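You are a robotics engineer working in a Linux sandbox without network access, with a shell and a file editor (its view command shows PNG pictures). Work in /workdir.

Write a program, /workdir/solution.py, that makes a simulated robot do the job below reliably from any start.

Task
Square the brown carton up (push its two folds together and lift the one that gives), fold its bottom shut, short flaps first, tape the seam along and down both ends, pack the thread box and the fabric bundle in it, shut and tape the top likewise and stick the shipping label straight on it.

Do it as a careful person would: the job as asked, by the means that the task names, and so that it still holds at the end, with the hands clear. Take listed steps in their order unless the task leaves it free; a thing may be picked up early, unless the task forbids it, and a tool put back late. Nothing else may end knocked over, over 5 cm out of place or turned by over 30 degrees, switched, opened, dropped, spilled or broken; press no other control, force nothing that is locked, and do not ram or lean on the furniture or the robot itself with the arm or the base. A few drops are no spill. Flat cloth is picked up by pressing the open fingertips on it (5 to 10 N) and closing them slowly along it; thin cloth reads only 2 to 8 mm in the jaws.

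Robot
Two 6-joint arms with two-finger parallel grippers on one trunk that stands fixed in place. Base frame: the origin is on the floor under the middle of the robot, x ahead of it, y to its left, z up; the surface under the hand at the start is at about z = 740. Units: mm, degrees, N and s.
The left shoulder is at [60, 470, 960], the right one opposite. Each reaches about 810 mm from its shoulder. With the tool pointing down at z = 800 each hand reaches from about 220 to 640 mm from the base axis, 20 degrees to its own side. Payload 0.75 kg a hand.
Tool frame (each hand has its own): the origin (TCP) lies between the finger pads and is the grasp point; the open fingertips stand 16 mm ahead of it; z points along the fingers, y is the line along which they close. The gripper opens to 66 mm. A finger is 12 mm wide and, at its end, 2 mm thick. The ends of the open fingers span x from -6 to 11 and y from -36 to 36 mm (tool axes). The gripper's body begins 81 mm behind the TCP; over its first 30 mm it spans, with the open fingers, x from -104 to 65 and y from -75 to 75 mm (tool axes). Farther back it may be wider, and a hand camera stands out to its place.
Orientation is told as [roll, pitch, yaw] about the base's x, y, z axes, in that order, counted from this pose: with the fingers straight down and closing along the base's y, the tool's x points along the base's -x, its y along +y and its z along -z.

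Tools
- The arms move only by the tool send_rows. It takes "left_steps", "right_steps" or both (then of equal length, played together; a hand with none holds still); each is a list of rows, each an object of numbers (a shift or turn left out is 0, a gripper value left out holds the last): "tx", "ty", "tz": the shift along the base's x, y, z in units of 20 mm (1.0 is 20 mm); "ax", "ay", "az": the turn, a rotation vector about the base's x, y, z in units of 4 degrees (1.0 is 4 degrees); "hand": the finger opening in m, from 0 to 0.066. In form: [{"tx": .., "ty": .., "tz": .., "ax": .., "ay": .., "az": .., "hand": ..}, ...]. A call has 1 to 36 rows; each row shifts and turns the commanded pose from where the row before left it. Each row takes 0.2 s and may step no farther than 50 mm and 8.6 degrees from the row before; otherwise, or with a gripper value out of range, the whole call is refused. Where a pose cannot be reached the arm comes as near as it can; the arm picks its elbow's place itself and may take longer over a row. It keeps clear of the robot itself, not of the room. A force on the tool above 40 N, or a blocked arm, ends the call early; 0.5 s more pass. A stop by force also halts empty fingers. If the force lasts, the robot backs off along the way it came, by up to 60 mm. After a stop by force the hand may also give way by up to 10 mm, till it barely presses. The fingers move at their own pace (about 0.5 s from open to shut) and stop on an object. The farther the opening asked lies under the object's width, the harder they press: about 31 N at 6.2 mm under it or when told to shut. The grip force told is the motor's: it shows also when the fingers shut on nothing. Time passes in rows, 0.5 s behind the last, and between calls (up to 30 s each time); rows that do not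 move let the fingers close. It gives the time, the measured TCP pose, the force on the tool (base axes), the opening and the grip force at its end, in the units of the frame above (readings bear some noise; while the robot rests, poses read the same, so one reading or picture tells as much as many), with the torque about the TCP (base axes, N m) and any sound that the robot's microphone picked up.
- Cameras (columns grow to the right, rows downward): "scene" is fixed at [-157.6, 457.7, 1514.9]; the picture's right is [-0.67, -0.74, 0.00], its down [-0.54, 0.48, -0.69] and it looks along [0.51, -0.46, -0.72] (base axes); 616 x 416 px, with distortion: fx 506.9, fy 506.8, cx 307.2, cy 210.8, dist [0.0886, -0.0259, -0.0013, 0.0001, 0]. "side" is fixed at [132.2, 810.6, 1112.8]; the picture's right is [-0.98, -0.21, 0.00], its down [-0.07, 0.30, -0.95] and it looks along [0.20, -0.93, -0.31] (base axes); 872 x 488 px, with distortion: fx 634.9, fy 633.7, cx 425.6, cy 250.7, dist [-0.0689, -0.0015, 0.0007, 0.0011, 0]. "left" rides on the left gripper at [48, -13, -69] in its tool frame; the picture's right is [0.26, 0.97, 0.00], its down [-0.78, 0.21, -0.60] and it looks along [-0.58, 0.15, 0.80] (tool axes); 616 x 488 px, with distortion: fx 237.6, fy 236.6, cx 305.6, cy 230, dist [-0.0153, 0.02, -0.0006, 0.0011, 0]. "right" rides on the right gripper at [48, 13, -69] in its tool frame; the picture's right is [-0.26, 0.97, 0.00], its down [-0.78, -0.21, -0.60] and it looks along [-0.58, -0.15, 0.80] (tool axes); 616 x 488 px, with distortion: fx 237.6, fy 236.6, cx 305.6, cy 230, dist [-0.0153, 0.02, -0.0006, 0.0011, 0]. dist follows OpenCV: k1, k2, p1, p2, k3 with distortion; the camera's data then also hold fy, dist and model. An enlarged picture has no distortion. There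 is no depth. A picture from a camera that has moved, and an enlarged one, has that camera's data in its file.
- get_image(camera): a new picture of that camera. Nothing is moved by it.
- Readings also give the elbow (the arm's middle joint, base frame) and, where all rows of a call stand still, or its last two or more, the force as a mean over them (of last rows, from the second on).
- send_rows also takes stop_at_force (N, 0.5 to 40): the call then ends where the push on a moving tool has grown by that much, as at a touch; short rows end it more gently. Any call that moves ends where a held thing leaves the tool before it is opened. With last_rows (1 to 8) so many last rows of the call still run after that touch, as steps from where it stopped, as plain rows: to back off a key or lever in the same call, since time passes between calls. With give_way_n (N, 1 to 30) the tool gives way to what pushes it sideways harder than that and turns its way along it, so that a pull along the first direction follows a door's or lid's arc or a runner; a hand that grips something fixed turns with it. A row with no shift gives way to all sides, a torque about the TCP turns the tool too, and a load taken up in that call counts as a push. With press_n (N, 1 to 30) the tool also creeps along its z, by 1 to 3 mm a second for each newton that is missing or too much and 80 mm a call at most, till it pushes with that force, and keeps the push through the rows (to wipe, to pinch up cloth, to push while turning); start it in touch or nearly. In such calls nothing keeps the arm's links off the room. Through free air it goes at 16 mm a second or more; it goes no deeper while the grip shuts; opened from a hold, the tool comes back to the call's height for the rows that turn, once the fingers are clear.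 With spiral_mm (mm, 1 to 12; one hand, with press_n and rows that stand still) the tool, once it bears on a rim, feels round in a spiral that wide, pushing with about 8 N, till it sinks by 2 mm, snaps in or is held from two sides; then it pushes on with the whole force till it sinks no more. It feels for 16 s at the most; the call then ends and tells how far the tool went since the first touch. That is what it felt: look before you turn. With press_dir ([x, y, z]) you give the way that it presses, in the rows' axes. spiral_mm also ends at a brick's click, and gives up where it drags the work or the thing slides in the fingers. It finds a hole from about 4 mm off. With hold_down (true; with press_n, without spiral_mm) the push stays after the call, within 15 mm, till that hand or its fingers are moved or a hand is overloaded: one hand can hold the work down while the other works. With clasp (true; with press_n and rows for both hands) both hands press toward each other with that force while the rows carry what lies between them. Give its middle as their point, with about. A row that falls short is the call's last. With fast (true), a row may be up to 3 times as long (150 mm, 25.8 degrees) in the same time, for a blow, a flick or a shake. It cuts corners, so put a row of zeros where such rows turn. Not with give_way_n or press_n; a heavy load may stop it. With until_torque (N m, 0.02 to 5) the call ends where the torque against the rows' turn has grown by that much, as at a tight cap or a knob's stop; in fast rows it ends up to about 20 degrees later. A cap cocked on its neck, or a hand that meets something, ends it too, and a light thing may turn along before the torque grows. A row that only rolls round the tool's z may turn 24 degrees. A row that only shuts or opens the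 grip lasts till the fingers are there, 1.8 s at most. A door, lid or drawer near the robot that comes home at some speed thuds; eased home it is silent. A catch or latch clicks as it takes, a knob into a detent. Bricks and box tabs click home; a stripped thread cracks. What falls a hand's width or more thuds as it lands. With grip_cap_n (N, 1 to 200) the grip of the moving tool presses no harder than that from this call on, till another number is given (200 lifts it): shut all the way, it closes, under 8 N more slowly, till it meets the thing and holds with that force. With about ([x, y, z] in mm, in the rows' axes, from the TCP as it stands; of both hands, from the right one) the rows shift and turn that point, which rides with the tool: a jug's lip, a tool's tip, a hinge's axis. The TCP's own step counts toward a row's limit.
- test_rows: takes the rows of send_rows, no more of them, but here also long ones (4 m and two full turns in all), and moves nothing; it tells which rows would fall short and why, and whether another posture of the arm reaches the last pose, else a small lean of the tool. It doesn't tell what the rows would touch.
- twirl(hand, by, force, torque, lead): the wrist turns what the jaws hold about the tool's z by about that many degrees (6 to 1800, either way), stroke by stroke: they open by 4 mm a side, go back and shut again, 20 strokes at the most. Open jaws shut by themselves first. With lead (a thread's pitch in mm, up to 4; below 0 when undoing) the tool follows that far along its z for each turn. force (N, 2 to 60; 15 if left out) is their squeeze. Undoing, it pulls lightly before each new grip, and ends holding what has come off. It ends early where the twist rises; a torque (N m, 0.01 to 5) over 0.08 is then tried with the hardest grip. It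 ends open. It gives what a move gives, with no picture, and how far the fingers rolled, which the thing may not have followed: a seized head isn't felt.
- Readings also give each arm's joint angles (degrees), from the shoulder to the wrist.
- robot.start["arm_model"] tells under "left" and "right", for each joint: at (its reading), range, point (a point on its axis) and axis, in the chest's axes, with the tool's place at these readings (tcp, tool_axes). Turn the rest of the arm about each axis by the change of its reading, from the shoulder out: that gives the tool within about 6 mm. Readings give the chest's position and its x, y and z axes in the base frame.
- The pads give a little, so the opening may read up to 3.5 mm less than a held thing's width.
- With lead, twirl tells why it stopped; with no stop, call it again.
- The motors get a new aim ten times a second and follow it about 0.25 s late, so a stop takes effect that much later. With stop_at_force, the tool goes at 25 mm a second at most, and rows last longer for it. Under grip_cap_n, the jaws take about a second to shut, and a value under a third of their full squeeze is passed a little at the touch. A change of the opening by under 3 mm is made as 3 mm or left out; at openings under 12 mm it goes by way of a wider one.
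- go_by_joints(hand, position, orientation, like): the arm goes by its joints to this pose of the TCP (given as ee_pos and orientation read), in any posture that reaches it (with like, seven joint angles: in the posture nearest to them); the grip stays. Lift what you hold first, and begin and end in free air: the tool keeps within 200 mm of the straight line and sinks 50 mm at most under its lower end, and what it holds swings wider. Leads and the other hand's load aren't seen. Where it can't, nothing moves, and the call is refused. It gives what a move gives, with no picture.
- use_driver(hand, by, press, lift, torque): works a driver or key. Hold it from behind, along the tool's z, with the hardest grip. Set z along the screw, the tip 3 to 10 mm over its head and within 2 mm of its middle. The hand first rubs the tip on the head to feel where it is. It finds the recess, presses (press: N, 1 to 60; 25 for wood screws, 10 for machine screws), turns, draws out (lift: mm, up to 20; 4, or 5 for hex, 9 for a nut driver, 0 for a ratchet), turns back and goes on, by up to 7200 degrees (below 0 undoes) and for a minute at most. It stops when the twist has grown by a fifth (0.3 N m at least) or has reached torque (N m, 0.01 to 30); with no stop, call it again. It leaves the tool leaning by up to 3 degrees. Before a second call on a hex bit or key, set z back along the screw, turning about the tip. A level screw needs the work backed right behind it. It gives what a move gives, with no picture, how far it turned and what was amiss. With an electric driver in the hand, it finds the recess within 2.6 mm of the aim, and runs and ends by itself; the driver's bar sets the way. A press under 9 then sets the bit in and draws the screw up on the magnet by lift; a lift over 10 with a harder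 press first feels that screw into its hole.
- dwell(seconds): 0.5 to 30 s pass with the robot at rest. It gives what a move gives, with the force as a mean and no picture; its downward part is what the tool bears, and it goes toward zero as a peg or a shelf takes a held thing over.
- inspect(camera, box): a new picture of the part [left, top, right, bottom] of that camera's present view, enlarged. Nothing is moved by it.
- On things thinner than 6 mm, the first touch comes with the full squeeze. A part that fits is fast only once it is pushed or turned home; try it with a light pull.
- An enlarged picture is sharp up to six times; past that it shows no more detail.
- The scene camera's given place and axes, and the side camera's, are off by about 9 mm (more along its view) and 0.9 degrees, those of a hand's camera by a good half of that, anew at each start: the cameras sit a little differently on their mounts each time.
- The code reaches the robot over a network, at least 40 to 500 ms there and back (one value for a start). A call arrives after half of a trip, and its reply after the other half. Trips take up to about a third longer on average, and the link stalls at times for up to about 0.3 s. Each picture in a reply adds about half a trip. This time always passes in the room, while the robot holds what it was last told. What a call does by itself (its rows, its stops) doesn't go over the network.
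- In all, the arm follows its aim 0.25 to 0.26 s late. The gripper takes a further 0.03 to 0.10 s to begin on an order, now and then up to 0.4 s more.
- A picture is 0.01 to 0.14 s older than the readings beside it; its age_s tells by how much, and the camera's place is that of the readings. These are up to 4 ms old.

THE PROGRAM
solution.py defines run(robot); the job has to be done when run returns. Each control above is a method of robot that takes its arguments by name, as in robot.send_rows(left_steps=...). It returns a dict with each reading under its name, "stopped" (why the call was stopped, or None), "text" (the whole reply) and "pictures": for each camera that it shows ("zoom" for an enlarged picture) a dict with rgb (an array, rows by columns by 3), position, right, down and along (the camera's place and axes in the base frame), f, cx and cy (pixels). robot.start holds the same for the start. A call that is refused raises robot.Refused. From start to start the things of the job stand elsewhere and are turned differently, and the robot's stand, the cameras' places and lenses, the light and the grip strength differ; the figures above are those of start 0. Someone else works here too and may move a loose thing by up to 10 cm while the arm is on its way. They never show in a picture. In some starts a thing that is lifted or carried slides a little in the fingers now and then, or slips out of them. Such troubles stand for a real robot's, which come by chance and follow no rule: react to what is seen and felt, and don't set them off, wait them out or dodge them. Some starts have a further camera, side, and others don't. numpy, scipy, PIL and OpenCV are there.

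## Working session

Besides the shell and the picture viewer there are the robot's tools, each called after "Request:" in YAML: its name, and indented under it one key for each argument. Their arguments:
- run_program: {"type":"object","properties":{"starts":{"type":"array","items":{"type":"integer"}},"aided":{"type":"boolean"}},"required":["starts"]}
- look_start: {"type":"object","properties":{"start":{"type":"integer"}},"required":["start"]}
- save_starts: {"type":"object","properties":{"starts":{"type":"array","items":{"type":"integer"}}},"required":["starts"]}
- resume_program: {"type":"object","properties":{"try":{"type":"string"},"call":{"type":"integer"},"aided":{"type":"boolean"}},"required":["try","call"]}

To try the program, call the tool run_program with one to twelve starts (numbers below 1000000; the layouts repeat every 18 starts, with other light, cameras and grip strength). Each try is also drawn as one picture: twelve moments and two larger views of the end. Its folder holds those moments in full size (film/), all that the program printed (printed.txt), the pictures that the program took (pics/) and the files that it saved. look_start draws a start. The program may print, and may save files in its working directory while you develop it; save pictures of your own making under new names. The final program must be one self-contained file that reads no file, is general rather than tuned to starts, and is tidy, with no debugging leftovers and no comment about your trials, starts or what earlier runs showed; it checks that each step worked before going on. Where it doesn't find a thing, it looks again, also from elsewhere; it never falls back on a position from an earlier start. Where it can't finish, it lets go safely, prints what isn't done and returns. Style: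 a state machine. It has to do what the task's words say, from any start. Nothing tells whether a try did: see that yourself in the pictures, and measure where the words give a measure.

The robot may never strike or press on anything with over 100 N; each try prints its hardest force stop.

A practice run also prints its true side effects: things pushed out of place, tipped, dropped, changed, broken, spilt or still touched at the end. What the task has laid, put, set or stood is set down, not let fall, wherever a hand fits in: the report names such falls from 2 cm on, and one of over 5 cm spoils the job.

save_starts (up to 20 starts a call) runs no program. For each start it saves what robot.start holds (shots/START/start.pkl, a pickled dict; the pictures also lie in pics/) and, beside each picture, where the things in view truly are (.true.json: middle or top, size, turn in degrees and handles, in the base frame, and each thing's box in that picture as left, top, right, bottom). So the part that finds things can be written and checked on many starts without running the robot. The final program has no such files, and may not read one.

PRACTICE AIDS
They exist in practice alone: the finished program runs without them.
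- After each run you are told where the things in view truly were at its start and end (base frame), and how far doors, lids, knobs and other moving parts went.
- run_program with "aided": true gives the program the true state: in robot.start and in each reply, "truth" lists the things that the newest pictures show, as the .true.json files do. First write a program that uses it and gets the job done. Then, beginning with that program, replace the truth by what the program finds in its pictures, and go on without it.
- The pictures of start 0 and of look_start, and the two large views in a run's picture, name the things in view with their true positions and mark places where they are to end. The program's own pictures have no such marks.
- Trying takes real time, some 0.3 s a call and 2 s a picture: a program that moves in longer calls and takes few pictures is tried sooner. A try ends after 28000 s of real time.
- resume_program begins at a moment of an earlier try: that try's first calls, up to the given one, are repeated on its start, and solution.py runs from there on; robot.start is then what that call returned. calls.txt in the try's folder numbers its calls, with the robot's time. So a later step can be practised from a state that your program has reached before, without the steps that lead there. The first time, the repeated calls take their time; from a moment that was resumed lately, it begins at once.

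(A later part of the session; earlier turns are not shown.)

```bash
cd /workdir; wc -l src/*.py dev/*.py; cat solution.py; cat dev/ex.py; cat dev/te.py
```

```text
   136 src/a_geometry.py
   316 src/b_arms.py
   108 src/c_things.py
   256 src/d_view.py
   121 src/e_eyes.py
   142 src/f_open.py
   175 src/g_shut.py
   173 src/h_tape.py
   137 src/i_pack.py
    79 src/j_label.py
   101 src/z_run.py
    49 dev/dry.py
    51 dev/ex.py
    74 dev/fit0.py
    35 dev/fit1.py
    16 dev/fr.py
    23 dev/gx.py
    37 dev/hand.py
    36 dev/kin.py
    21 dev/lk.py
    18 dev/mont.py
    15 dev/obst.py
   111 dev/te.py
    23 dev/vz.py
   138 dev/xl.py
  2391 total
exec(open('/workdir/dev/ex.py').read())
def run(robot):
    go(robot,'look_at_tube',None,limit=3,snaps=('pregrasp','label over','label laid','drawn','laid','beside','before','carried','pressed','over','mid','let go','wiped','opened','out'),look=('deep','B55','A90'))
"""experiment helpers on top of src/"""
import sys,glob,os,pickle,time
sys.path.insert(0,'/workdir/dev')
for f in sorted(glob.glob('/workdir/src/*.py')): exec(compile(open(f).read(),f,'exec'))
import xl
from xl import Rec,log,zoom,brief
np.set_printoptions(precision=1,suppress=True,linewidth=170)
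def I(v): return ' '.join(str(int(round(x))) for x in np.ravel(v))
def show(A,tag='',hands=HANDS):
    t=f"{tag}#{getattr(A.robot,'_n','')}"
    for h in hands: t+=f" | {h[0]} tip {I(A.tip(h))} lead {I(A.lead(h))} F {I(A.force[h])} g{A.opening[h]:.0f}"
    print(t)
def truth(A,tag='',cams=('side',),extra=()):
    T={}
    for c in cams:
        for t in A.robot.get_image(camera=c).get('truth',[]): T[t['name']]=t
    brief({'truth':list(T.values())},'   T '+tag)
    for n,t in T.items():
        if any(e in n for e in extra): print('     ',{k:v for k,v in t.items() if k not in('box','shut_open','moves')})
    return T
def startno(): return int(os.getcwd().split('start')[-1])
def wall(T):
    for n in('left wall','right wall'):
        if 'brown carton '+n in T: return T['brown carton '+n]['now']
    return 180-T['brown carton back wall']['now']
def lean(h,t,x): return axes((0,-SIDE[h]*sin(t),-cos(t)),x=x)
def tube(T):
    """carton pose from truth: x along long side (left wall +), y front->back, z to the top flaps; skew"""
    g=lambda n: vec(*T['brown carton'+n]['centre']) if 'brown carton'+n in T else None
    f,b,l,r=g(''),g(' back wall'),g(' left wall'),g(' right wall')
    c=(f+b)/2 if f is not None and b is not None else (l+r)/2
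    y=unit(b-f) if f is not None and b is not None else None
    x=unit(l-r) if l is not None and r is not None else unit(l-c) if l is not None else unit(c-r)
    z=unit(np.cross(x,y)); return Pose(c,axes(z,x=x))
def tb(A,tag,cams=('scene','side')):
    T={}
    for c in cams:
        for t in A.robot.get_image(camera=c).get('truth',[]): T[t['name']]=t
    s=' '.join(''.join(w[0] for w in n.replace('back','k').split()[2:])+f"={t['now']:.0f}" for n,t in sorted(T.items()) if n.startswith('brown carton') and 'now' in t and (abs(t['now'])>1.5))
    try: B=tube(T); print('   T',tag,'c',I(B.p),'x',I(100*B.R[:,0]),'z',I(100*B.R[:,2]),s); T['B']=B
    except Exception as e: print('   T',tag,s,'nopose')
    return T
def gunpose(A,T,tag=''):
    """gun pose from truth (centre, handle point) and the closing axis; returns it and the tool's pose in it"""
    t=T.get('red tape gun')
    if t is None: print('     no gun'); return None,None
    c=vec(*t['centre']); d=c-vec(*t['handles'][0]); y=-A.at['right'].R[:,1]
    z=unit(np.cross(d,y)); R=axes(z,x=d)@rz(-heading((88,17))); G=Pose(c,R); H=G.inv()@A.at['right']
    print('     gun',tag,'roller',I(G(ROLLER)),'x',I(100*R[:,0]),'z',I(100*R[:,2]),'tilt',t['tilt'],'tcp in gun',I(H.p),'alpha',I(heading((-H.R[2,2],H.R[0,2]))),'twist',I(np.degrees(np.arcsin(H.R[0,1]))))
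    return G,H
exec(compile(open('/workdir/dev/te.py').read(),'te.py','exec'))
"""dev wrappers: logging eyes/job, state snapshots for resuming"""
import traceback,json
def parse(T):
    B=tube(T); end='top' if B.R[2,2]>0 else 'bottom'; yaw=wrap(B.yaw+45,180)-45
    H=Pose(B.p+(0,0,50.5),rz(yaw)); ang={}
    for n,t in T.items():
        if n.endswith(end+' flap'):
            q=H.inv()(t['pivot']); ang[('left' if q[1]>0 else 'right') if abs(q[1])>40 else ('far' if q[0]>0 else 'near')]=t['now']
    return H,ang,end,np.degrees(np.arccos(abs(B.R[2,2])))
def true_tube(T):
    if 'brown carton' in T: t=T['brown carton']; return vec(*t['centre'][:2],t['yaw']+90,wall(T))
    a,b=[vec(*T['brown carton front %s flap'%e]['centre']) for e in('bottom','top')]; return vec(*((a+b)/2)[:2],heading(b-a),wall(T))
def true_box(T):
    H,ang,end,tilt=parse(T); return vec(*H.p[:2],H.yaw,wall(T),*[ang.get(k,999) for k in FLAPS]),end,tilt
TNAMES={'thread box':'thread box','label':'shipping label','fabric bundle':'fabric bundle','tape gun':'red tape gun'}
def truthline(T,name,stance):
    try:
        if name!='carton': t=T[TNAMES[name]]; return I(t['centre'][:2])+' '+I(t['yaw']+90*(name=='label'))
        if stance=='lying': return I(true_tube(T))
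        if stance=='tipped': B=tube(T); return I(B.p)+' z '+I(100*B.R[:,2])
        v,end,tilt=true_box(T); return I(v).replace('999','?')+(f' tilt {tilt:.0f} z {parse(T)[0].p[2]:.0f}' if tilt>1.5 else '')
    except Exception: return ''
_Eyes,_Job=Eyes,Job
class Stop(Exception): pass
class Tap:
    def __init__(s,robot): s.r=robot; s.pics={}; s.T={}
    def get_image(s,camera):
        o=s.r.get_image(camera=camera); s.pics[camera]=o['pictures'][camera]
        for t in o.get('truth',[]): s.T[t['name']]=t
        return o
class Eyes(_Eyes):
    state=''; n=0
    def __init__(s,robot,arms): _Eyes.__init__(s,Tap(robot),arms)
    def save(s,tag):
        t=s.robot; T=t.T
        if t.pics:
            with open('looks.pkl','ab') as f: pickle.dump(dict(tag=tag,state=s.state,n=t.r._n,pics=t.pics,at={h:(p.p,p.R) for h,p in s.arms.reading.items()},joints=dict(s.arms.joints),opening=dict(s.arms.opening),truth=T,cal=(s.calibration.errors,s.calibration.root,{h:list(v) for h,v in s.calibration.seats.items()}),seen={k:(skey(f.shape),f.values) for k,f in s.seen.items()}),f)
            s.n+=1
        t.pics={}; t.T={}; return T
    def views_from(s,*a):
        if s.save('missed'): print('   (no find)')
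        return _Eyes.views_from(s,*a)
    def accept(s,name,fit):
        n=s.n; T=s.save(name); r=_Eyes.accept(s,name,fit); k=skey(fit.shape)
        print(f'   L{n} {k[:6]} {I(fit.values)} f{fit.found:.2f}/{fit.sought:.0f} | T',truthline(T,name,k)); return r
    def again(s,name,hands):
        r=_Eyes.again(s,name,hands)
        if not r: print(f'   L{s.n} NOT SEEN AGAIN',truthline(s.save('lost'),name,skey(s.seen[name].shape)))
        return r
    def gun_hold(s):
        try: H=_Eyes.gun_hold(s)
        finally: n=s.n; T=s.save('gun_hold')
        t=T.get('red tape gun'); G=s.arms.at['right']@H.inv()
        print(f'   L{n} gun alpha',I(heading((-H.R[2,2],H.R[0,2]))),'tcp',I(H.p),'centre',I(G.p),'| T',t and t['centre']); return H
    def snap(s,tag,hands=HANDS):
        for h in hands: s.robot.get_image(h)
        print(f'   L{s.n} snap',tag); return s.save(tag)
def skey(shape): return next(k for k,v in {**STANCES,**THINGS}.items() if v is shape)
def _plain(o):
    if isinstance(o,Pose): return ('POSE',o.p,o.R,o.push)
    if isinstance(o,dict): return {k:_plain(v) for k,v in o.items()}
    if isinstance(o,tuple): return tuple(_plain(v) for v in o)
    return o
def _posed(o):
    if isinstance(o,tuple) and len(o)==4 and isinstance(o[0],str) and o[0]=='POSE': return Pose(*o[1:])
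    if isinstance(o,dict): return {k:_posed(v) for k,v in o.items()}
    if isinstance(o,tuple): return tuple(_posed(v) for v in o)
    return o
OPT={}
class Job(_Job):
    def __init__(s,robot):
        _Job.__init__(s,robot); s.first=None
        if robot.start['t']>1: s.restore(robot)
    def snapshot(s,state):
        a,e=s.arms,s.eyes
        d=dict(t=a.reply['t'],n=s.robot._n,state=state.__name__,pos={h:a.reading[h].p for h in HANDS},job={k:v for k,v in s.__dict__.items() if k not in('robot','arms','eyes','first')},aim=a.aim,obstacle=a.obstacle,
               drives={h:d.__dict__ for h,d in a.drives.items()},cal=e.calibration.__dict__,seen={k:(skey(f.shape),f.values) for k,f in e.seen.items()})
        with open('states.pkl','ab') as f: pickle.dump(_plain(d),f)
    def restore(s,robot):
        f=open(f"/workdir/runs/{OPT['resume'][0]}/states.pkl",'rb'); L=[]
        while True:
            try: L.append(pickle.load(f))
            except EOFError: break
        d=_posed([x for x in L if x['n']==OPT['resume'][1]][-1]); a,e=s.arms,s.eyes
        s.__dict__.update(d['job']); a.obstacle=d['obstacle']; e.calibration.__dict__.update(d['cal'])
        for h in HANDS: a.drives[h].__dict__.update(d['drives'][h])
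        a.read(robot.start); a.aim=d['aim']; s.first=globals()[OPT.get('first',d['state'])]
        for k,(key,v) in d['seen'].items(): e.seen[k]=type('F',(),dict(shape={**STANCES,**THINGS}[key],values=v,views=[],cameras=[]))()
        print('restored',d['state'],'off',[I(a.reading[h].p-d['pos'][h]) for h in HANDS])
    def note(s,tag):
        if callable(tag):
            s.eyes.state=tag.__name__; s.snapshot(tag)
            print('==',tag.__name__,'#',s.robot._n,'t',I(s.arms.reply['t']))
            if (tag.__name__,s.end) in OPT.get('until',()) or s.retries>=OPT.get('limit',9) and tag not in(look_at_carton,start_over) or s.arms.reply['t']>OPT.get('seconds',1e9): raise Stop()
            return
        show(s.arms,'  '+tag)
        if tag in OPT.get('snaps',()) or tag=='trouble':
            T=s.eyes.snap(tag)
            if T and 'carton' in s.eyes.seen: print('      T',truthline(T,'carton',skey(s.eyes.seen['carton'].shape)))
        if tag in OPT.get('shots',()) or tag=='trouble': zoom(s.robot,'scene',(410,-40,860),430)
_run=run
def go(robot,**kw):
    log(); robot=Rec(robot); OPT.update(kw)
    try:
        if 'resume' in kw:
            src=open('/workdir/src/z_run.py').read(); src=src[src.index('def run('):].replace('def run(','def run2(').replace('    while state:','    state = job.first\n    while state:')
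            exec(src,globals()); run2(robot)
        else: _run(robot)
        print('RETURNED')
    except Stop: print('STOPPED')
    except Exception: print(traceback.format_exc()[-900:])
```

```bash
cd /workdir; cat src/a_geometry.py src/b_arms.py
```

```text
from collections import Counter, namedtuple
from copy import copy
from itertools import product

import cv2
import numpy as np
from scipy.linalg import block_diag
from scipy.spatial.transform import Rotation

# ---------------------------------------------------------------- geometry

EX, EY, EZ = np.eye(3)
DOWN = np.diag([-1.0, 1.0, -1.0])  # tool axes with the fingers straight down
TABLE = 740.0
HANDS = ("left", "right")
SIDE = {"left": 1.0, "right": -1.0}


def vec(*v):
    return np.array(v, float)


def unit(v):
    return np.asarray(v, float) / np.linalg.norm(v)


def sin(degrees):
    return np.sin(np.radians(degrees))


def cos(degrees):
    return np.cos(np.radians(degrees))


def wrap(degrees, period=360.0):
    return (degrees + period / 2) % period - period / 2


def turn(v):
    """Rotation matrix of a rotation vector in degrees."""
    angle = np.linalg.norm(v)
    if angle < 1e-12:
        return np.eye(3)
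    x, y, z = np.asarray(v, float) / angle
    k = np.array([[0, -z, y], [z, 0, -x], [-y, x, 0]])
    return np.eye(3) + sin(angle) * k + (1 - cos(angle)) * k @ k


def turn_of(matrix):
    """Rotation vector, in degrees, of a rotation matrix."""
    return np.degrees(Rotation.from_matrix(matrix).as_rotvec())


def rx(a):
    return turn((a, 0, 0))


def ry(a):
    return turn((0, a, 0))


def rz(a):
    return turn((0, 0, a))


def axes(z, x=None, y=None):
    """Axes with the given z, and x or y as near to the given one as can be."""
    z = unit(z)
    if x is None:
        x = np.cross(y, z)
    x = unit(x - z * (z @ x))
    return np.column_stack([x, np.cross(z, x), z])


def heading(v):
    return float(np.degrees(np.arctan2(v[1], v[0])))


class Pose:
    """A place p and axes R; `a @ b` is pose b, given in a, seen from outside a.

    A hand's pose may also hold the push that it is to give there: a force and its moment about p.
    """

    def __init__(self, p=(0, 0, 0), R=None, push=(0, 0, 0, 0, 0, 0)):
        self.p = np.array(p, float)
        self.R = np.eye(3) if R is None else np.array(R, float)
        self.push = np.array(push, float)

    def __matmul__(self, other):
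        return Pose(self.p + self.R @ other.p, self.R @ other.R)

    def __call__(self, points):
        return self.p + np.asarray(points, float) @ self.R.T

    def inv(self):
        return Pose(-self.R.T @ self.p, self.R.T)

    def shifted(self, v):
        return Pose(self.p + v, self.R, self.push)

    def pushing(self, force, point=None):
        lever = np.zeros(3) if point is None else point - self.p
        return Pose(self.p, self.R, np.r_[force, np.cross(lever, force)])

    def turned(self, v, about=None):
        about = self.p if about is None else about
        return Pose(about + turn(v) @ (self.p - about), turn(v) @ self.R)

    def toward(self, other, share):
        spin = turn(share * turn_of(other.R @ self.R.T))
        return Pose(self.p + share * (other.p - self.p), spin @ self.R, self.push + share * (other.push - self.push))

    def gap(self, other):
        """Distance and angle to another pose."""
        return np.linalg.norm(other.p - self.p), np.linalg.norm(turn_of(other.R @ self.R.T))

    @property
    def yaw(self):
        return heading(self.R[:, 0])


def flat_pose(x, y, yaw, z=TABLE):
    return Pose((x, y, z), rz(yaw))


def block(low, high):
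    """The eight corners of a box."""
    return np.array([(x, y, z) for x in (low[0], high[0]) for y in (low[1], high[1])
                     for z in (low[2], high[2])], float)


def drum(x, y, radius, bottom, top, sides=20):
    """Corners of a prism that stands for an upright cylinder."""
    a = np.arange(sides) * 360.0 / sides
    return np.array([(x + radius * cos(b), y + radius * sin(b), z) for b in a for z in (bottom, top)])
# ---------------------------------------------------------------- arms

TIP = 16.0        # fingertips ahead of the TCP
WIDE = 66.0       # widest opening
FOREARM, WRIST = 300.0, 199.7
UPPER_ARM = vec(60, 0, 300)
LINK_TO_TOOL = np.array([[0, 0, 1.0], [0, 1, 0], [-1, 0, 0]])
STIFFNESS = vec(145, 210, 430, 55, 60, 22)  # N m per radian
JOINT_RANGE = np.array([[-175, 175], [-104, 70], [2, 178], [-175, 175], [-105, 126], [-175, 175.0]])

HAND_OUTLINE = np.vstack([block(*part) for part in (
    ((-28, -75, -106), (25, 75, -84)), ((-25, -28, -210), (25, 28, -150)), ((-104, -22, -128), (-62, 22, -81)),
    ((44, -22, -84), (65, 22, -64)), ((-14, -60, -45), (18, 60, -45)), ((-5, -36, 0), (5, 36, TIP)))])
CLUTTER = TABLE + 80  # all that lies about is lower than this


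class Trouble(Exception):
    """A step did not come out as it should."""


def shoulder(hand):
    return vec(60, 470 * SIDE[hand], 960)


def links(hand, q):
    """Axes of the upper arm, the forearm and the hand at the joint angles q."""
    s = -SIDE[hand]
    upper = rz(s * q[0]) @ ry(q[1])
    fore = upper @ ry(q[2] - 90)
    return upper, fore, fore @ rx(s * q[3]) @ ry(q[4]) @ rx(s * q[5])


def forward(hand, q):
    """Tool pose at the joint angles q."""
    upper, fore, link = links(hand, q)
    p = shoulder(hand) + upper @ UPPER_ARM + fore[:, 0] * FOREARM + link[:, 0] * WRIST
    return Pose(p, link @ LINK_TO_TOOL)


def inverse(hand, pose):
    """Joint angles for a tool pose (elbow up, wrist bent forward), or None out of reach."""
    s = -SIDE[hand]
    link = pose.R @ LINK_TO_TOOL.T
    wrist = pose.p - WRIST * link[:, 0] - shoulder(hand)
    out, span, upper = np.hypot(*wrist[:2]), np.linalg.norm(wrist), np.linalg.norm(UPPER_ARM)
    bend = (upper ** 2 + span ** 2 - FOREARM ** 2) / (2 * upper * span)
    if abs(bend) > 1:
        return None
    rise = np.degrees(np.arctan2(wrist[2], out) + np.arccos(bend))
    lean = 90 - rise - np.degrees(np.arctan2(UPPER_ARM[0], UPPER_ARM[2]))
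    pitch = -heading((out - upper * cos(rise), wrist[2] - upper * sin(rise)))
    m = (rz(heading(wrist)) @ ry(pitch)).T @ link
    return vec(s * heading(wrist), lean, pitch - lean + 90, s * heading((-m[2, 0], m[1, 0])),
               np.degrees(np.arccos(np.clip(m[0, 0], -1, 1))), s * heading((m[0, 2], m[0, 1])))


def skew(hand, q, offsets):
    """Where the tool is, seen from where it is read, if the joints truly stand by these offsets beyond q."""
    return forward(hand, q).inv() @ forward(hand, q + offsets)


def ease(hand, pose):
    """Degrees to spare at the tightest joint, a stretched arm and a straight wrist included."""
    q = inverse(hand, pose)
    if q is None:
        return -90.0
    return float(min((q - JOINT_RANGE[:, 0]).min(), (JOINT_RANGE[:, 1] - q).min(), q[4] - 8, q[2] - 18))


def easiest(hand, way, holds, enough=15.0):
    """The first of the holds with which the hand follows a thing's way with ease, else the best."""
    return max(holds, key=lambda hold: min(enough, *(ease(hand, pose @ hold) for pose in way)))


def slack(hand, q, trend):
    """By how much the soft joints must be told beyond q: their sag, and their friction along the trend."""
    upper, fore, link = links(hand, np.r_[0, q[1:]])
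    load = (upper @ UPPER_ARM)[0] / 300 + 0.55 * fore[0, 0] + 0.15 * link[0, 0]
    sag = vec(0, -1.32 * load, -0.3 * fore[0, 0], 0, 0, 0)
    return sag + 0.9 * trend * vec(0.17, 0.42 + 0.67 * abs(load), 0.42, 0.24, 0.28, 0.17)


def strain(hand, q, push):
    """By how much the joints must be told beyond q for the tool to give a push."""
    s = -SIDE[hand]
    upper, fore, link = links(hand, q)
    from_wrist = WRIST * link[:, 0]
    from_elbow = from_wrist + FOREARM * fore[:, 0]
    levers = [from_elbow + upper @ UPPER_ARM] * 2 + [from_elbow] + [from_wrist] * 3
    hinges = [s * EZ, upper[:, 1], upper[:, 1], s * fore[:, 0], (fore @ rx(s * q[3]))[:, 1], s * link[:, 0]]
    torques = np.sum(hinges * (np.cross(levers, push[:3]) + push[3:]), axis=1) / 1000
    return np.degrees(torques / STIFFNESS)


def tool(point, R, at=(0, 0, TIP)):
    """The tool pose with axes R that has its own point `at` (the fingertips' middle) at `point`."""
    return Pose(np.asarray(point, float) - R @ np.asarray(at, float), R)


def leaning(toward, angle, camera):
    """Tool axes, fingers down, with the wrist leaning toward one side and the camera on another."""
    return axes(-unit(toward) * sin(angle) - EZ * cos(angle), x=camera)


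def line(start, goal, count):
    return [start.toward(goal, (i + 1) / count) for i in range(count)]


def rows_for(start, goal, step=25.0, spin=6.0):
    distance, angle = start.gap(goal)
    return int(np.ceil(max(distance / step, angle / spin, np.linalg.norm((goal.push - start.push)[:3]) / 2.5)))


def sweep(hand, start, goal):
    """The poses from start to goal with the joints turning evenly; None if either is out of reach."""
    a, b = inverse(hand, start), inverse(hand, goal)
    if a is None or b is None:
        return None
    probe = [forward(hand, a + (b - a) * i / 12) for i in range(13)]
    gaps = np.array([p.gap(q) for p, q in zip(probe, probe[1:])]).max(0) * 12
    count = 1 + int(max(gaps[0] / 38, gaps[1] / 7.5))
    return [forward(hand, a + (b - a) * (i + 1) / count) for i in range(count)]


class Drive:
    """Turns the poses wanted of one hand into the poses that it has to be told."""

    def __init__(self, hand):
        self.hand = hand
        self.weight, self.weight_at, self.offsets = 0.0, np.zeros(3), np.zeros(6)
        self.told = self.bias = self.give = self.q = self.trend = None

    def restart(self, reading):
        self.told, self.bias, self.give = reading, Pose(), Pose()
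        self.q, self.trend = inverse(self.hand, reading), np.zeros(6)

    def follow(self, pose):
        q = inverse(self.hand, pose)
        if q is not None:
            q = q - self.offsets
            strained = q + strain(self.hand, q, pose.push + pose.pushing(self.weight * EZ, pose(self.weight_at)).push)
            change = wrap(strained - (strained if self.q is None else self.q))
            moved = np.abs(change) > 0.2
            self.trend = np.where(moved, np.sign(change), self.trend)
            self.q = strained - np.where(moved, 0, change)
            told = strained + slack(self.hand, q, self.trend)
            self.give = pose.inv() @ forward(self.hand, told)
        led = pose @ self.give
        return Pose(led.p + self.bias.p, led.R @ self.bias.R)

    def learn(self, pose):
        """The hand, free of touch, has come to this pose for what it was told."""
        self.q, self.bias = None, Pose()
        plain = self.follow(pose)
        self.bias = Pose(self.told.p - plain.p, plain.R.T @ self.told.R)


class Arms:
    """Moves both arms; keeps where the hands are (at) and the poses last wanted (aim)."""

    def __init__(self, robot):
        self.robot = robot
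        self.reading, self.at, self.force, self.opening, self.joints = {}, {}, {}, {}, {}
        self.drives = {h: Drive(h) for h in HANDS}
        self.sounds = []
        self.obstacle = Pose(), np.zeros(3)  # the carton: its place on the table, and how far it reaches from there
        self.read(robot.start)
        self.aim = dict(self.at)
        for h, drive in self.drives.items():
            drive.restart(self.reading[h])
            drive.told = drive.follow(self.at[h])

    def read(self, reply):
        self.reply = reply
        self.sounds += str(reply.get("heard") or "").replace(",", " ").split()
        for hand in HANDS:
            angles = Rotation.from_euler("xyz", reply[hand + "_orientation"], degrees=True)
            self.reading[hand] = Pose(reply[hand + "_ee_pos"], angles.as_matrix() @ DOWN)
            self.force[hand] = vec(*reply[hand + "_ft_force"])
            self.opening[hand] = reply[hand + "_grip_width"]
            self.joints[hand] = np.delete(reply[hand + "_joint angles"], 2)
            self.at[hand] = self.reading[hand] @ skew(hand, self.joints[hand], self.drives[hand].offsets)

    def correct(self, hand, offsets):
        """From now on the joints are taken to stand by these offsets beyond their readings. Nothing moves."""
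        drive, aim = self.drives[hand], self.aim[hand]
        change = skew(hand, self.joints[hand] + drive.offsets, offsets - drive.offsets)
        drive.offsets, self.at[hand] = offsets, self.at[hand] @ change
        self.aim[hand] = Pose((aim @ change).p, aim.R @ change.R, aim.push)

    def tip(self, hand):
        return self.at[hand]((0, 0, TIP))

    def lead(self, hand):
        """How far the wanted place lies from the one that is read."""
        return self.aim[hand].p - self.at[hand].p

    def carry(self, hand, weight, at=(0, 0, 0)):
        """From now on the hand bears this weight at this point of its own."""
        self.drives[hand].weight, self.drives[hand].weight_at = weight, np.asarray(at, float)

    def play(self, paths, grips=None, **options):
        """Runs a row or more for each pose of the paths. Returns whether all rows ran."""
        grips = grips or {}
        rows = {h: [] for h in paths}
        longest = max(map(len, paths.values()))
        for poses in zip(*(path + path[-1:] * (longest - len(path)) for path in paths.values())):
            legs = {h: (self.drives[h].told, self.drives[h].follow(p)) for h, p in zip(paths, poses)}
            parts = 1 + int(max(max(d / 49, a / 8.4) for d, a in (a.gap(b) for a, b in legs.values())))
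            for h, (before, after) in legs.items():
                step = np.r_[(after.p - before.p) / 20, turn_of(after.R @ before.R.T) / 4] / parts
                row = dict(zip(("tx", "ty", "tz", "ax", "ay", "az"), step.tolist()))
                if h in grips:
                    row["hand"] = float(np.clip(grips[h], 0, WIDE)) / 1000
                rows[h] += [row] * parts
                self.drives[h].told = after
        self.aim.update({h: path[-1] for h, path in paths.items()})
        for first in range(0, len(next(iter(rows.values()))), 36):
            self.read(self.robot.send_rows(**{h + "_steps": r[first:first + 36] for h, r in rows.items()}, **options))
            if self.reply["stopped"] or any("out of reach" in key for key in self.reply):
                self.aim = dict(self.at)
                for h in HANDS:
                    self.drives[h].restart(self.reading[h])
                if "left the tool" in (self.reply["stopped"] or ""):
                    raise Trouble("a thing slipped out of the fingers")
                return False
        return True

    def move(self, goals, step=25.0, spin=6.0, rows=1, grips=None, **options):
        """Takes the hands together, on straight lines, through their poses (one or a list each)."""
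        goals = {h: g if isinstance(g, list) else [g] for h, g in goals.items()}
        paths = {h: [self.aim[h]] for h in goals}
        for leg in zip(*goals.values()):
            count = max(rows, *(rows_for(paths[h][-1], goal, step, spin) for h, goal in zip(goals, leg)))
            for h, goal in zip(goals, leg):
                paths[h] += line(paths[h][-1], goal, count)
        return self.play({h: p[1:] for h, p in paths.items()}, grips, **options)

    def shift(self, shifts, **options):
        return self.move({h: self.aim[h].shifted(v) for h, v in shifts.items()}, **options)

    def grip(self, grips, rows=4, **options):
        return self.move({h: self.aim[h] for h in grips}, rows=rows, grips=grips, **options)

    def swing(self, goals, grips=None):
        """Takes the hands through free air with their joints turning evenly."""
        paths = {h: sweep(h, self.aim[h], goal) for h, goal in goals.items()}
        return self.play(paths, grips) if all(paths.values()) else self.move(goals, grips=grips)

    def clearance(self, poses):
        """How near a hand comes, at these poses, to the carton or to what lies about."""
        points = np.vstack([pose(HAND_OUTLINE) for pose in poses])
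        place, reach = self.obstacle
        beyond = np.abs(place.inv()(points)) - reach
        distances = np.linalg.norm(np.maximum(beyond, 0), axis=1) + np.minimum(beyond.max(axis=1), 0)
        return min(distances.min(), points[:, 2].min() - CLUTTER)

    def route(self, hand, goal, margin):
        """A way to the goal: straight up, across and straight down, no higher than it has to be."""
        start, best = Pose(self.aim[hand].p, self.aim[hand].R), None
        for up, down in sorted(product(range(0, 201, 40), repeat=2), key=sum):
            high, over = start.shifted(up * EZ), goal.shifted(down * EZ)
            across = sweep(hand, high, over)
            if across and min(ease(hand, high) if up else 1, ease(hand, over) if down else 1) > 0:
                room = self.clearance([high] + across)
                if best is None or room > best[0] + 2:
                    best = room, line(start, high, up // 20) + across + [over] + line(over, goal, down // 20)
                if room > margin:
                    break
        if best is None:
            raise Trouble("the %s hand cannot get there" % hand)
        return best[1]

    def travel(self, goals, grips=None, margin=20.0):
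        """Takes the hands to free places, clear of the carton, and settles them there."""
        for _ in range(3):
            if self.play({h: self.route(h, goal, margin) for h, goal in goals.items()}, grips):
                return self.settle(goals)
            self.shift({h: 25 * EZ for h in goals})
            self.settle(goals)
        raise Trouble("the way is blocked")

    def settle(self, hands, within=3.0):
        """In free air: learns what is left of the joints' give and corrects for it."""
        goals = {h: self.aim[h] for h in hands}
        for _ in range(2):
            off = {h: g for h, g in goals.items() if max(g.gap(self.at[h]) * vec(1, 2.5)) > within}
            for h in off:
                self.drives[h].learn(self.at[h])
                self.aim[h] = self.at[h]
            if not off or not self.move(off, rows=2, step=12):
                return

    def trim(self, hand, direction, within=3.0):
        """In touch with something: corrects what the hand lacks along a direction in which it is free."""
        for _ in range(2 if within > 2 else 4):
            lack = self.lead(hand) @ direction
            if abs(lack) < within:
                return
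            self.drives[hand].bias.p += np.clip(lack, -15, 15) * direction
            self.move({hand: self.aim[hand]}, rows=2)

    def feel(self, ways, reach, step=3.0):
        """Steps each hand along its way till it stays behind, and aims it there. Returns whether all did."""
        ways = dict(ways)
        for _ in range(int(reach / step)):
            before = dict(self.at)
            if not self.shift({h: step * way for h, way in ways.items()}):
                return False
            for h, way in list(ways.items()):
                if (self.at[h].p - before[h].p) @ way < 0.45 * step and self.lead(h) @ way > 0.6 * step:
                    self.aim[h] = self.aim[h].shifted(-(self.lead(h) @ way) * way)
                    del ways[h]
            if not ways:
                return True
        return False
```

```bash
cd /workdir; cat src/c_things.py src/e_eyes.py src/z_run.py
```

```text
# ---------------------------------------------------------------- the things of the job

CARD = 3.5                      # thickness of the carton's board
HALF = vec(105, 75)             # half the inner length and width
HEIGHT = 101.0                  # of the walls
FLAP = 76.0
# A standing carton's frame has its origin level with the upper hinges, x along the seam and away from the robot.
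# Each upper flap: its turn about z, the hinge's distance and height, half its length.
FLAPS = {"left": (0, 75, 0, 102), "right": (180, 75, 0, 102), "far": (-90, 105, -4, 72), "near": (90, 105, -4, 72)}


def flap(name, angle):
    """A flap's frame: x along its hinge, y out through it, z to its edge. It is upright at 0 and shut at 90."""
    spin, out, height, _ = FLAPS[name]
    return Pose(R=rz(spin)) @ Pose((0, out, height), rx(angle))


# The tape gun's frame has its origin in its middle, x along the handle to the nose and z up as it lies.
ROLLER = vec(141.5, -50.5, 0)
ROLLER_RADIUS = 12.0
GUN_WEIGHT, GUN_BALANCE = 4.0, vec(20, 0, 0)
NOSE_DOWN = np.array([[0, 1.0, 0], [0, 0, -1], [-1, 0, 0]])  # its axes, upright over the seam, in the carton's frame


# What a camera is to find is given as flat, convex faces: an array of faces by corners by coordinates.

def box_faces(low, high):
    return block(low, high)[[[0, 1, 3, 2], [4, 6, 7, 5], [0, 4, 5, 1], [2, 3, 7, 6], [1, 5, 7, 3]]]


def carton_faces(wall, upper, lower=0.0):
    """The standing carton with its short walls at this angle to the long ones, and its flaps at these angles."""
    slant, faces = vec(cos(wall), sin(wall), 0), []
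    for (spin, _, height, half), angle in zip(FLAPS.values(), upper):
        long, side = height == 0, cos(spin) - sin(spin)
        along, out = (EX, side * EY) if long else (slant, side * vec(sin(wall), -cos(wall), 0))
        middle = side * (HALF[1] * slant if long else HALF[0] * EX) - HEIGHT / 2 * EZ
        spans = [(middle + CARD / 2 * out + HEIGHT / 2 * EZ, -HEIGHT * EZ, half + 4.5)]
        for up, bend in ((EZ, angle), (-EZ, lower)):
            root = middle + (HEIGHT / 2 + height) * up + CARD / 2 * (cos(bend) * out + sin(bend) * up)
            spans.append((root, FLAP * (cos(bend) * up - sin(bend) * out), half))
        faces += [[root - width * along, root + width * along, root + span + width * along, root + span - width * along]
                  for root, span, width in spans]
    return np.array(faces)


def lying_faces(wall):
    """The open carton on a long wall: its frame has its origin under that wall's middle and x along the bore."""
    wall = max(wall, 0)
    middle = Pose((-HEIGHT / 2, -HALF[1] * cos(wall), CARD + HALF[1] * sin(wall)), axes(-EX, x=-EY))
    return middle(carton_faces(wall, np.zeros(4)))


def tipped_faces(*flaps):
    """The carton on a short wall: its frame has its origin in its middle and x toward the taped bottom."""
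    return Pose(-HEIGHT / 2 * EX, axes(-EX, x=EZ))(carton_faces(90, flaps, 90))


def gun_faces():
    """The gun's red parts: its handle and the hub of its roll."""
    handle = box_faces((-153, -27, -16), (-23, -7, 16))
    return np.vstack([handle[:, [0, 1, 2, 3] + [3] * 16], [drum(36, 9.5, 36, 24, 24)[::2]]])


def finger_faces(opening, back=36.0):
    """Both fingers, from their tips so far back, in the tool's frame."""
    tip = [(x, y, TIP) for x in (-3.3, 7.4) for y in (0, 2)]
    base = [(x, y, TIP - back) for x in (-3.3 - 0.16 * back, 7.4 + 0.25 * back) for y in (0, 2 + 0.35 * back)]
    finger = (np.array(base + tip) + (0, opening / 2, 0))[[[0, 1, 5, 4], [2, 3, 7, 6], [0, 2, 6, 4], [1, 3, 7, 5]]]
    return np.vstack([finger, finger * (1, -1, 1)])


class Shape:
    """A thing that stands on the table, told by values: its x, y and yaw, then the angles of its hinges.

    own(*angles) gives its faces in its own frame, which is at this height. The angles are mostly near one of the
    usual sets, by about their spreads; those with a range may be anywhere in it.
    """

    def __init__(self, own, height, colour, period=180, usual=((),), spreads=(), ranges=()):
        self.own, self.height, self.colour, self.period, self.usual = own, height, colour, period, usual
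        self.spreads, self.ranges = vec(20, 20, 10, *spreads), dict(ranges)

    def pose(self, values):
        return flat_pose(*values[:3], self.height)

    def faces(self, values):
        return self.pose(values)(self.own(*values[3:]))


def standing(height, lower):
    usual = [(90, 0, 0, 0, 0), (90, -22, -32, -5, -5), (90, -22, -32, 76, 76), (90, 53, 53, 80, 80), (90, 90, 90, 90, 90)]
    return Shape(lambda wall, *flaps: carton_faces(wall, flaps, lower), height, "brown", 180, usual, (3, 10, 10, 10, 10),
                 dict.fromkeys(range(4, 8), range(-42, 91, 6)))


STANCES = {
    "lying": Shape(lying_faces, TABLE, "brown", 360, [(0,), (22,), (55,), (88,)], [12], {3: range(0, 101, 10)}),
    "bottom": standing(TABLE + FLAP - 1 + HEIGHT, 0),
    "tipped": Shape(tipped_faces, TABLE + CARD + HALF[0], "brown", 360, [(0, 0, 0, 0)], [4] * 4),
    "top": standing(TABLE + CARD + HEIGHT, 90)}
TALLEST = {"lying": 160, "bottom": 256, "tipped": 220, "top": 184}
THINGS = {
    "thread box": Shape(lambda: box_faces((-62.5, -26, 0), (62.5, 26, 44)), TABLE, "teal"),
    "fabric bundle": Shape(lambda: np.vstack([box_faces((x, -27, 31), (x + 46, 27, 38)) for x in (-65, 19)]), TABLE, "red"),
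    "tape gun": Shape(gun_faces, TABLE + 29, "red", 360),
    "label": Shape(lambda: box_faces((-57, -38, 0), (57, 38, 0))[4:], TABLE + 75, "white")}
Held = namedtuple("Held", "faces colour spreads")  # a thing that rides with a hand: its faces in the tool's frame
# ---------------------------------------------------------------- looking

MIDDLE = vec(410, -15, 830)  # of the space in front of the robot
CARTON_VANTAGES = ((138, 55, 430), (160, 62, 430), (110, 50, 410), (150, 42, 420))  # azimuth, elevation, distance
SIDE_VANTAGES = (((410, 330), 175, 470), ((580, 340), 170, 430), ((330, 300), 150, 400), ((500, 200), 140, 420), ((520, 450), 195, 420))


def search(shapes, views, middle, reach):
    """The best fit of any of the shapes within reach of a place on the table."""
    fits = []
    for shape in shapes:
        yaws = np.arange(0, shape.period, 10.0) - 130
        for usual in shape.usual:
            places = candidates(shape.faces(np.r_[0, 0, 0, usual]), views, shape.colour, middle[:2] - reach, middle[:2] + reach,
                                yaws, shape.period // 180 + 1 if usual else 8)
            fits += [Fit(shape, np.r_[place, usual], views) for place in places]
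    return max((fit.refined() for fit in sorted(fits, key=lambda fit: -fit.merit)[:3]), key=lambda fit: fit.merit)


class Eyes:
    """Finds things with the hands' cameras, and learns the arms' errors from each find."""

    def __init__(self, robot, arms):
        self.robot, self.arms, self.calibration = robot, arms, Calibration()
        self.seen = {}  # the newest fit of each thing

    def view(self, hand):
        picture = self.robot.get_image(camera=hand)["pictures"][hand]
        opening, seats = self.arms.opening[hand], self.calibration.seats[hand]
        if opening > WIDE - 2 and len(seats) < 5:
            view = View(picture, hand, opening, self.arms.joints[hand], self.calibration)
            fingers = Held(lambda _: finger_faces(opening), "black", np.zeros(0))
            fits = [Fit(fingers, np.zeros(0), [view.from_hand(mount_of(hand).shifted(shift), (6, 0.01))])
                    for shift in np.vstack([np.zeros(3), 7 * np.eye(3), -7 * np.eye(3)])]
            best = max(fits, key=lambda fit: fit.merit)
            if best.found > 0.6:
                seats.append(best.cameras[0].p)
        return View(picture, hand, opening, self.arms.joints[hand], self.calibration)

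    def views_from(self, hands, target, azimuth, elevation, distance):
        self.arms.travel({h: vantage(target, SIDE[h] * azimuth, elevation, distance) for h in hands}, dict.fromkeys(hands, WIDE))
        return [self.view(h) for h in hands]

    def pose(self, name):
        return self.seen[name].shape.pose(self.seen[name].values)

    def accept(self, name, fit):
        """Keeps a fit and what it has shown of the arms."""
        errors = slice(len(fit.values), len(fit.values) + 18)
        self.calibration.learn(fit.change[errors], fit.covariance[errors, errors])
        for hand in HANDS:
            self.arms.correct(hand, self.calibration.of(hand)[:6])
        self.seen[name] = fit
        if name == "carton":
            place = flat_pose(*fit.values[:3])
            corners = place.inv()(fit.shape.faces(fit.values)).reshape(-1, 3)
            middle = (corners.min(axis=0) + corners.max(axis=0)) * (0.5, 0.5, 0)
            self.arms.obstacle = place @ Pose(middle), corners.max(axis=0) - middle + 2
        return self.pose(name)

    def carton(self, stances, hands=HANDS):
        """Finds the carton in one of the stances, or else in any, and tells in which."""
        place = self.pose("carton").p if "carton" in self.seen else MIDDLE
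        self.arms.obstacle = flat_pose(*place[:2], 0), vec(190, 215, max(TALLEST[stance] for stance in stances))
        for attempt, angles in enumerate(CARTON_VANTAGES):
            views = self.views_from(hands, MIDDLE, *angles)
            known = "carton" in self.seen and not attempt
            fit = search([STANCES[s] for s in (stances if attempt < 2 else STANCES)], views, place, 140 if known else 230)
            if fit.found > 0.72 - 0.04 * attempt and fit.in_sight() > 0.5:
                self.accept("carton", fit)
                return next(stance for stance, shape in STANCES.items() if shape is fit.shape)
        raise Trouble("the carton is not to be seen")

    def thing(self, name, hand, closely=True):
        """Finds a thing on a hand's side of the table."""
        shape = THINGS[name]
        places = [(vec(x, SIDE[hand] * y, shape.height), azimuth, distance) for (x, y), azimuth, distance in SIDE_VANTAGES]
        if name in self.seen:
            places.insert(0, (self.pose(name).p, None, 330))
        for attempt in range(8):
            if not places:
                break
            target, azimuth, distance = places.pop(0)
            near = azimuth is None
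            if near:
                azimuth = 180 + SIDE[hand] * heading(target - shoulder(hand))
                target = target - rz(SIDE[hand] * (azimuth - 180)) @ (30, 0, 0)
            if ease(hand, vantage(target, SIDE[hand] * azimuth, 60, distance)) > 0:
                fit = search([shape], self.views_from([hand], target, azimuth, 60, distance), target, 150 if near else 300)
                if fit.found > 0.62 and fit.in_sight() > 0.7:
                    pose = self.accept(name, fit)
                    if near or not closely or np.linalg.norm(pose.p - target) < 60:
                        return pose
                    places.insert(0, (pose.p, None, 330))
                    closely = False
        raise Trouble("the %s is not to be seen" % name)

    def again(self, name, hands):
        """Looks at a thing from where the hands are. Gives its pose, or None if it is not seen near where it was."""
        last, views = self.seen[name], [self.view(h) for h in hands]
        fit = max((Fit(last.shape, last.values, views, reaches, trust=2.5) for reaches in ((12, 8, 5, 4, 3), (34, 24, 16, 10, 6, 4, 3))),
                  key=lambda fit: fit.merit)
        return self.accept(name, fit) if fit.found > 0.55 else None

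    def shows_inside(self, name):
        """Whether a thing's colour is seen through the mouth of the carton as it was last found."""
        fit, pixels = self.seen["carton"], 0
        mouth = self.pose("carton")(box_faces((*-HALF, 0), (*HALF, 0))[4:])
        for view, camera in zip(fit.views, fit.cameras):
            pixels += np.sum(view.paint(camera.inv()(mouth)) * (view.colours[THINGS[name].colour] > 0.6))
        return pixels > 60

    def gun_hold(self):
        """The right tool's pose in the frame of the tape gun that it holds."""
        view = self.view("right")
        held = Held(lambda v: gun_hold(v[0], (v[1], -18, v[2])).inv()(gun_faces()), "red", vec(8, 10, 5))
        fits = [Fit(held, vec(pitch, along, 3), [view.from_hand(view.mount, (0.5, 0.3))]) for pitch in (25, 38, 50) for along in (-58, -42)]
        best = max(fits, key=lambda fit: fit.merit)
        if best.found < 0.5:
            raise Trouble("the tape gun does not sit in the hand as it should")
        return gun_hold(best.values[0], (best.values[1], -18, best.values[2]))
# ---------------------------------------------------------------- the state machine

def look_at_carton(job):
    """Sees how far the job has got."""
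    stance = job.eyes.carton(job.stances)
    job.stances = (stance,)
    if stance == "lying":
        return next_when_lying(job)
    if stance == "tipped":
        return stand_on_bottom
    job.end = stance
    return next_when_standing(job)


def let_go(job, hands=HANDS):
    """Opens the fingers, draws the hands back along them and lifts them clear."""
    arms = job.arms
    for hand in hands:
        arms.carry(hand, 0)
    arms.move({h: Pose(arms.at[h].p, arms.at[h].R) for h in hands}, rows=4,
              grips={h: min(arms.opening[h] + 30, WIDE) for h in hands}, grip_cap_n=200)
    for _ in range(2):
        if arms.shift({h: -45 * arms.at[h].R[:, 2] + 30 * EZ for h in hands}, step=12):
            break
    arms.settle(hands)


def start_over(job):
    let_go(job)
    return look_at_carton


def take_gun_anew(job):
    let_go(job, ["right"])
    return take_gun


AFTER_TROUBLE = {take_gun: take_gun_anew}  # the state that follows a trouble in a state, if not start_over


class Job:
    """What the states share."""

    def __init__(self, robot):
        self.robot, self.arms = robot, Arms(robot)
        self.eyes = Eyes(robot, self.arms)
        self.stances, self.end, self.retries = ("lying",), "bottom", 0
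        self.splayed, self.taped, self.laid, self.packed = set(), set(), set(), set()
        self.opening_place = self.gun_home = self.gun_hold = self.label_hold = self.lost = None

    @property
    def box(self):
        return self.eyes.pose("carton")

    @property
    def wall(self):
        return max(self.eyes.seen["carton"].values[3], 0)

    @property
    def flaps(self):
        return dict(zip(FLAPS, self.eyes.seen["carton"].values[4:]))

    @staticmethod
    def must(worked, otherwise):
        if not worked:
            raise Trouble(otherwise)

    def approach(self, name, places, grips=None):
        """Takes the open hands to their places() near a thing, and looks at it again from there. Gives its pose.

        A thing that can't be seen from there is looked for anew, and trusted if that finds it where it was.
        """
        for _ in range(3):
            before, hands = self.eyes.pose(name), list(places())
            self.arms.travel(places(), dict.fromkeys(hands, WIDE))
            if not self.eyes.again(name, hands):
                lost, self.lost = self.lost, before
                self.must(lost and lost.gap(before)[0] < 12, "the %s is no longer where it was" % name)
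            if max(before.gap(self.eyes.pose(name)) / vec(18, 6)) < 1:
                self.must(self.arms.move(places(), rows=3, grips=grips), "met something near the " + name)
                self.arms.settle(hands)
                self.note("approached")
                return self.eyes.pose(name)
        raise Trouble("the %s does not keep still" % name)


def run(robot):
    job, state, visits, troubles = Job(robot), look_at_carton, Counter(), 0
    while state:
        job.retries = visits[state, job.end]
        visits[state, job.end] += 1
        if troubles > 14 or job.retries >= (40 if state in (look_at_carton, start_over) else 7):
            print("Giving up at", state.__name__)
            return
        job.note(state)
        try:
            state = state(job)
        except Trouble as trouble:
            print("%s: %s" % (state.__name__, trouble))
            job.note("trouble")
            state, troubles = AFTER_TROUBLE.get(state, start_over), troubles + 1
```

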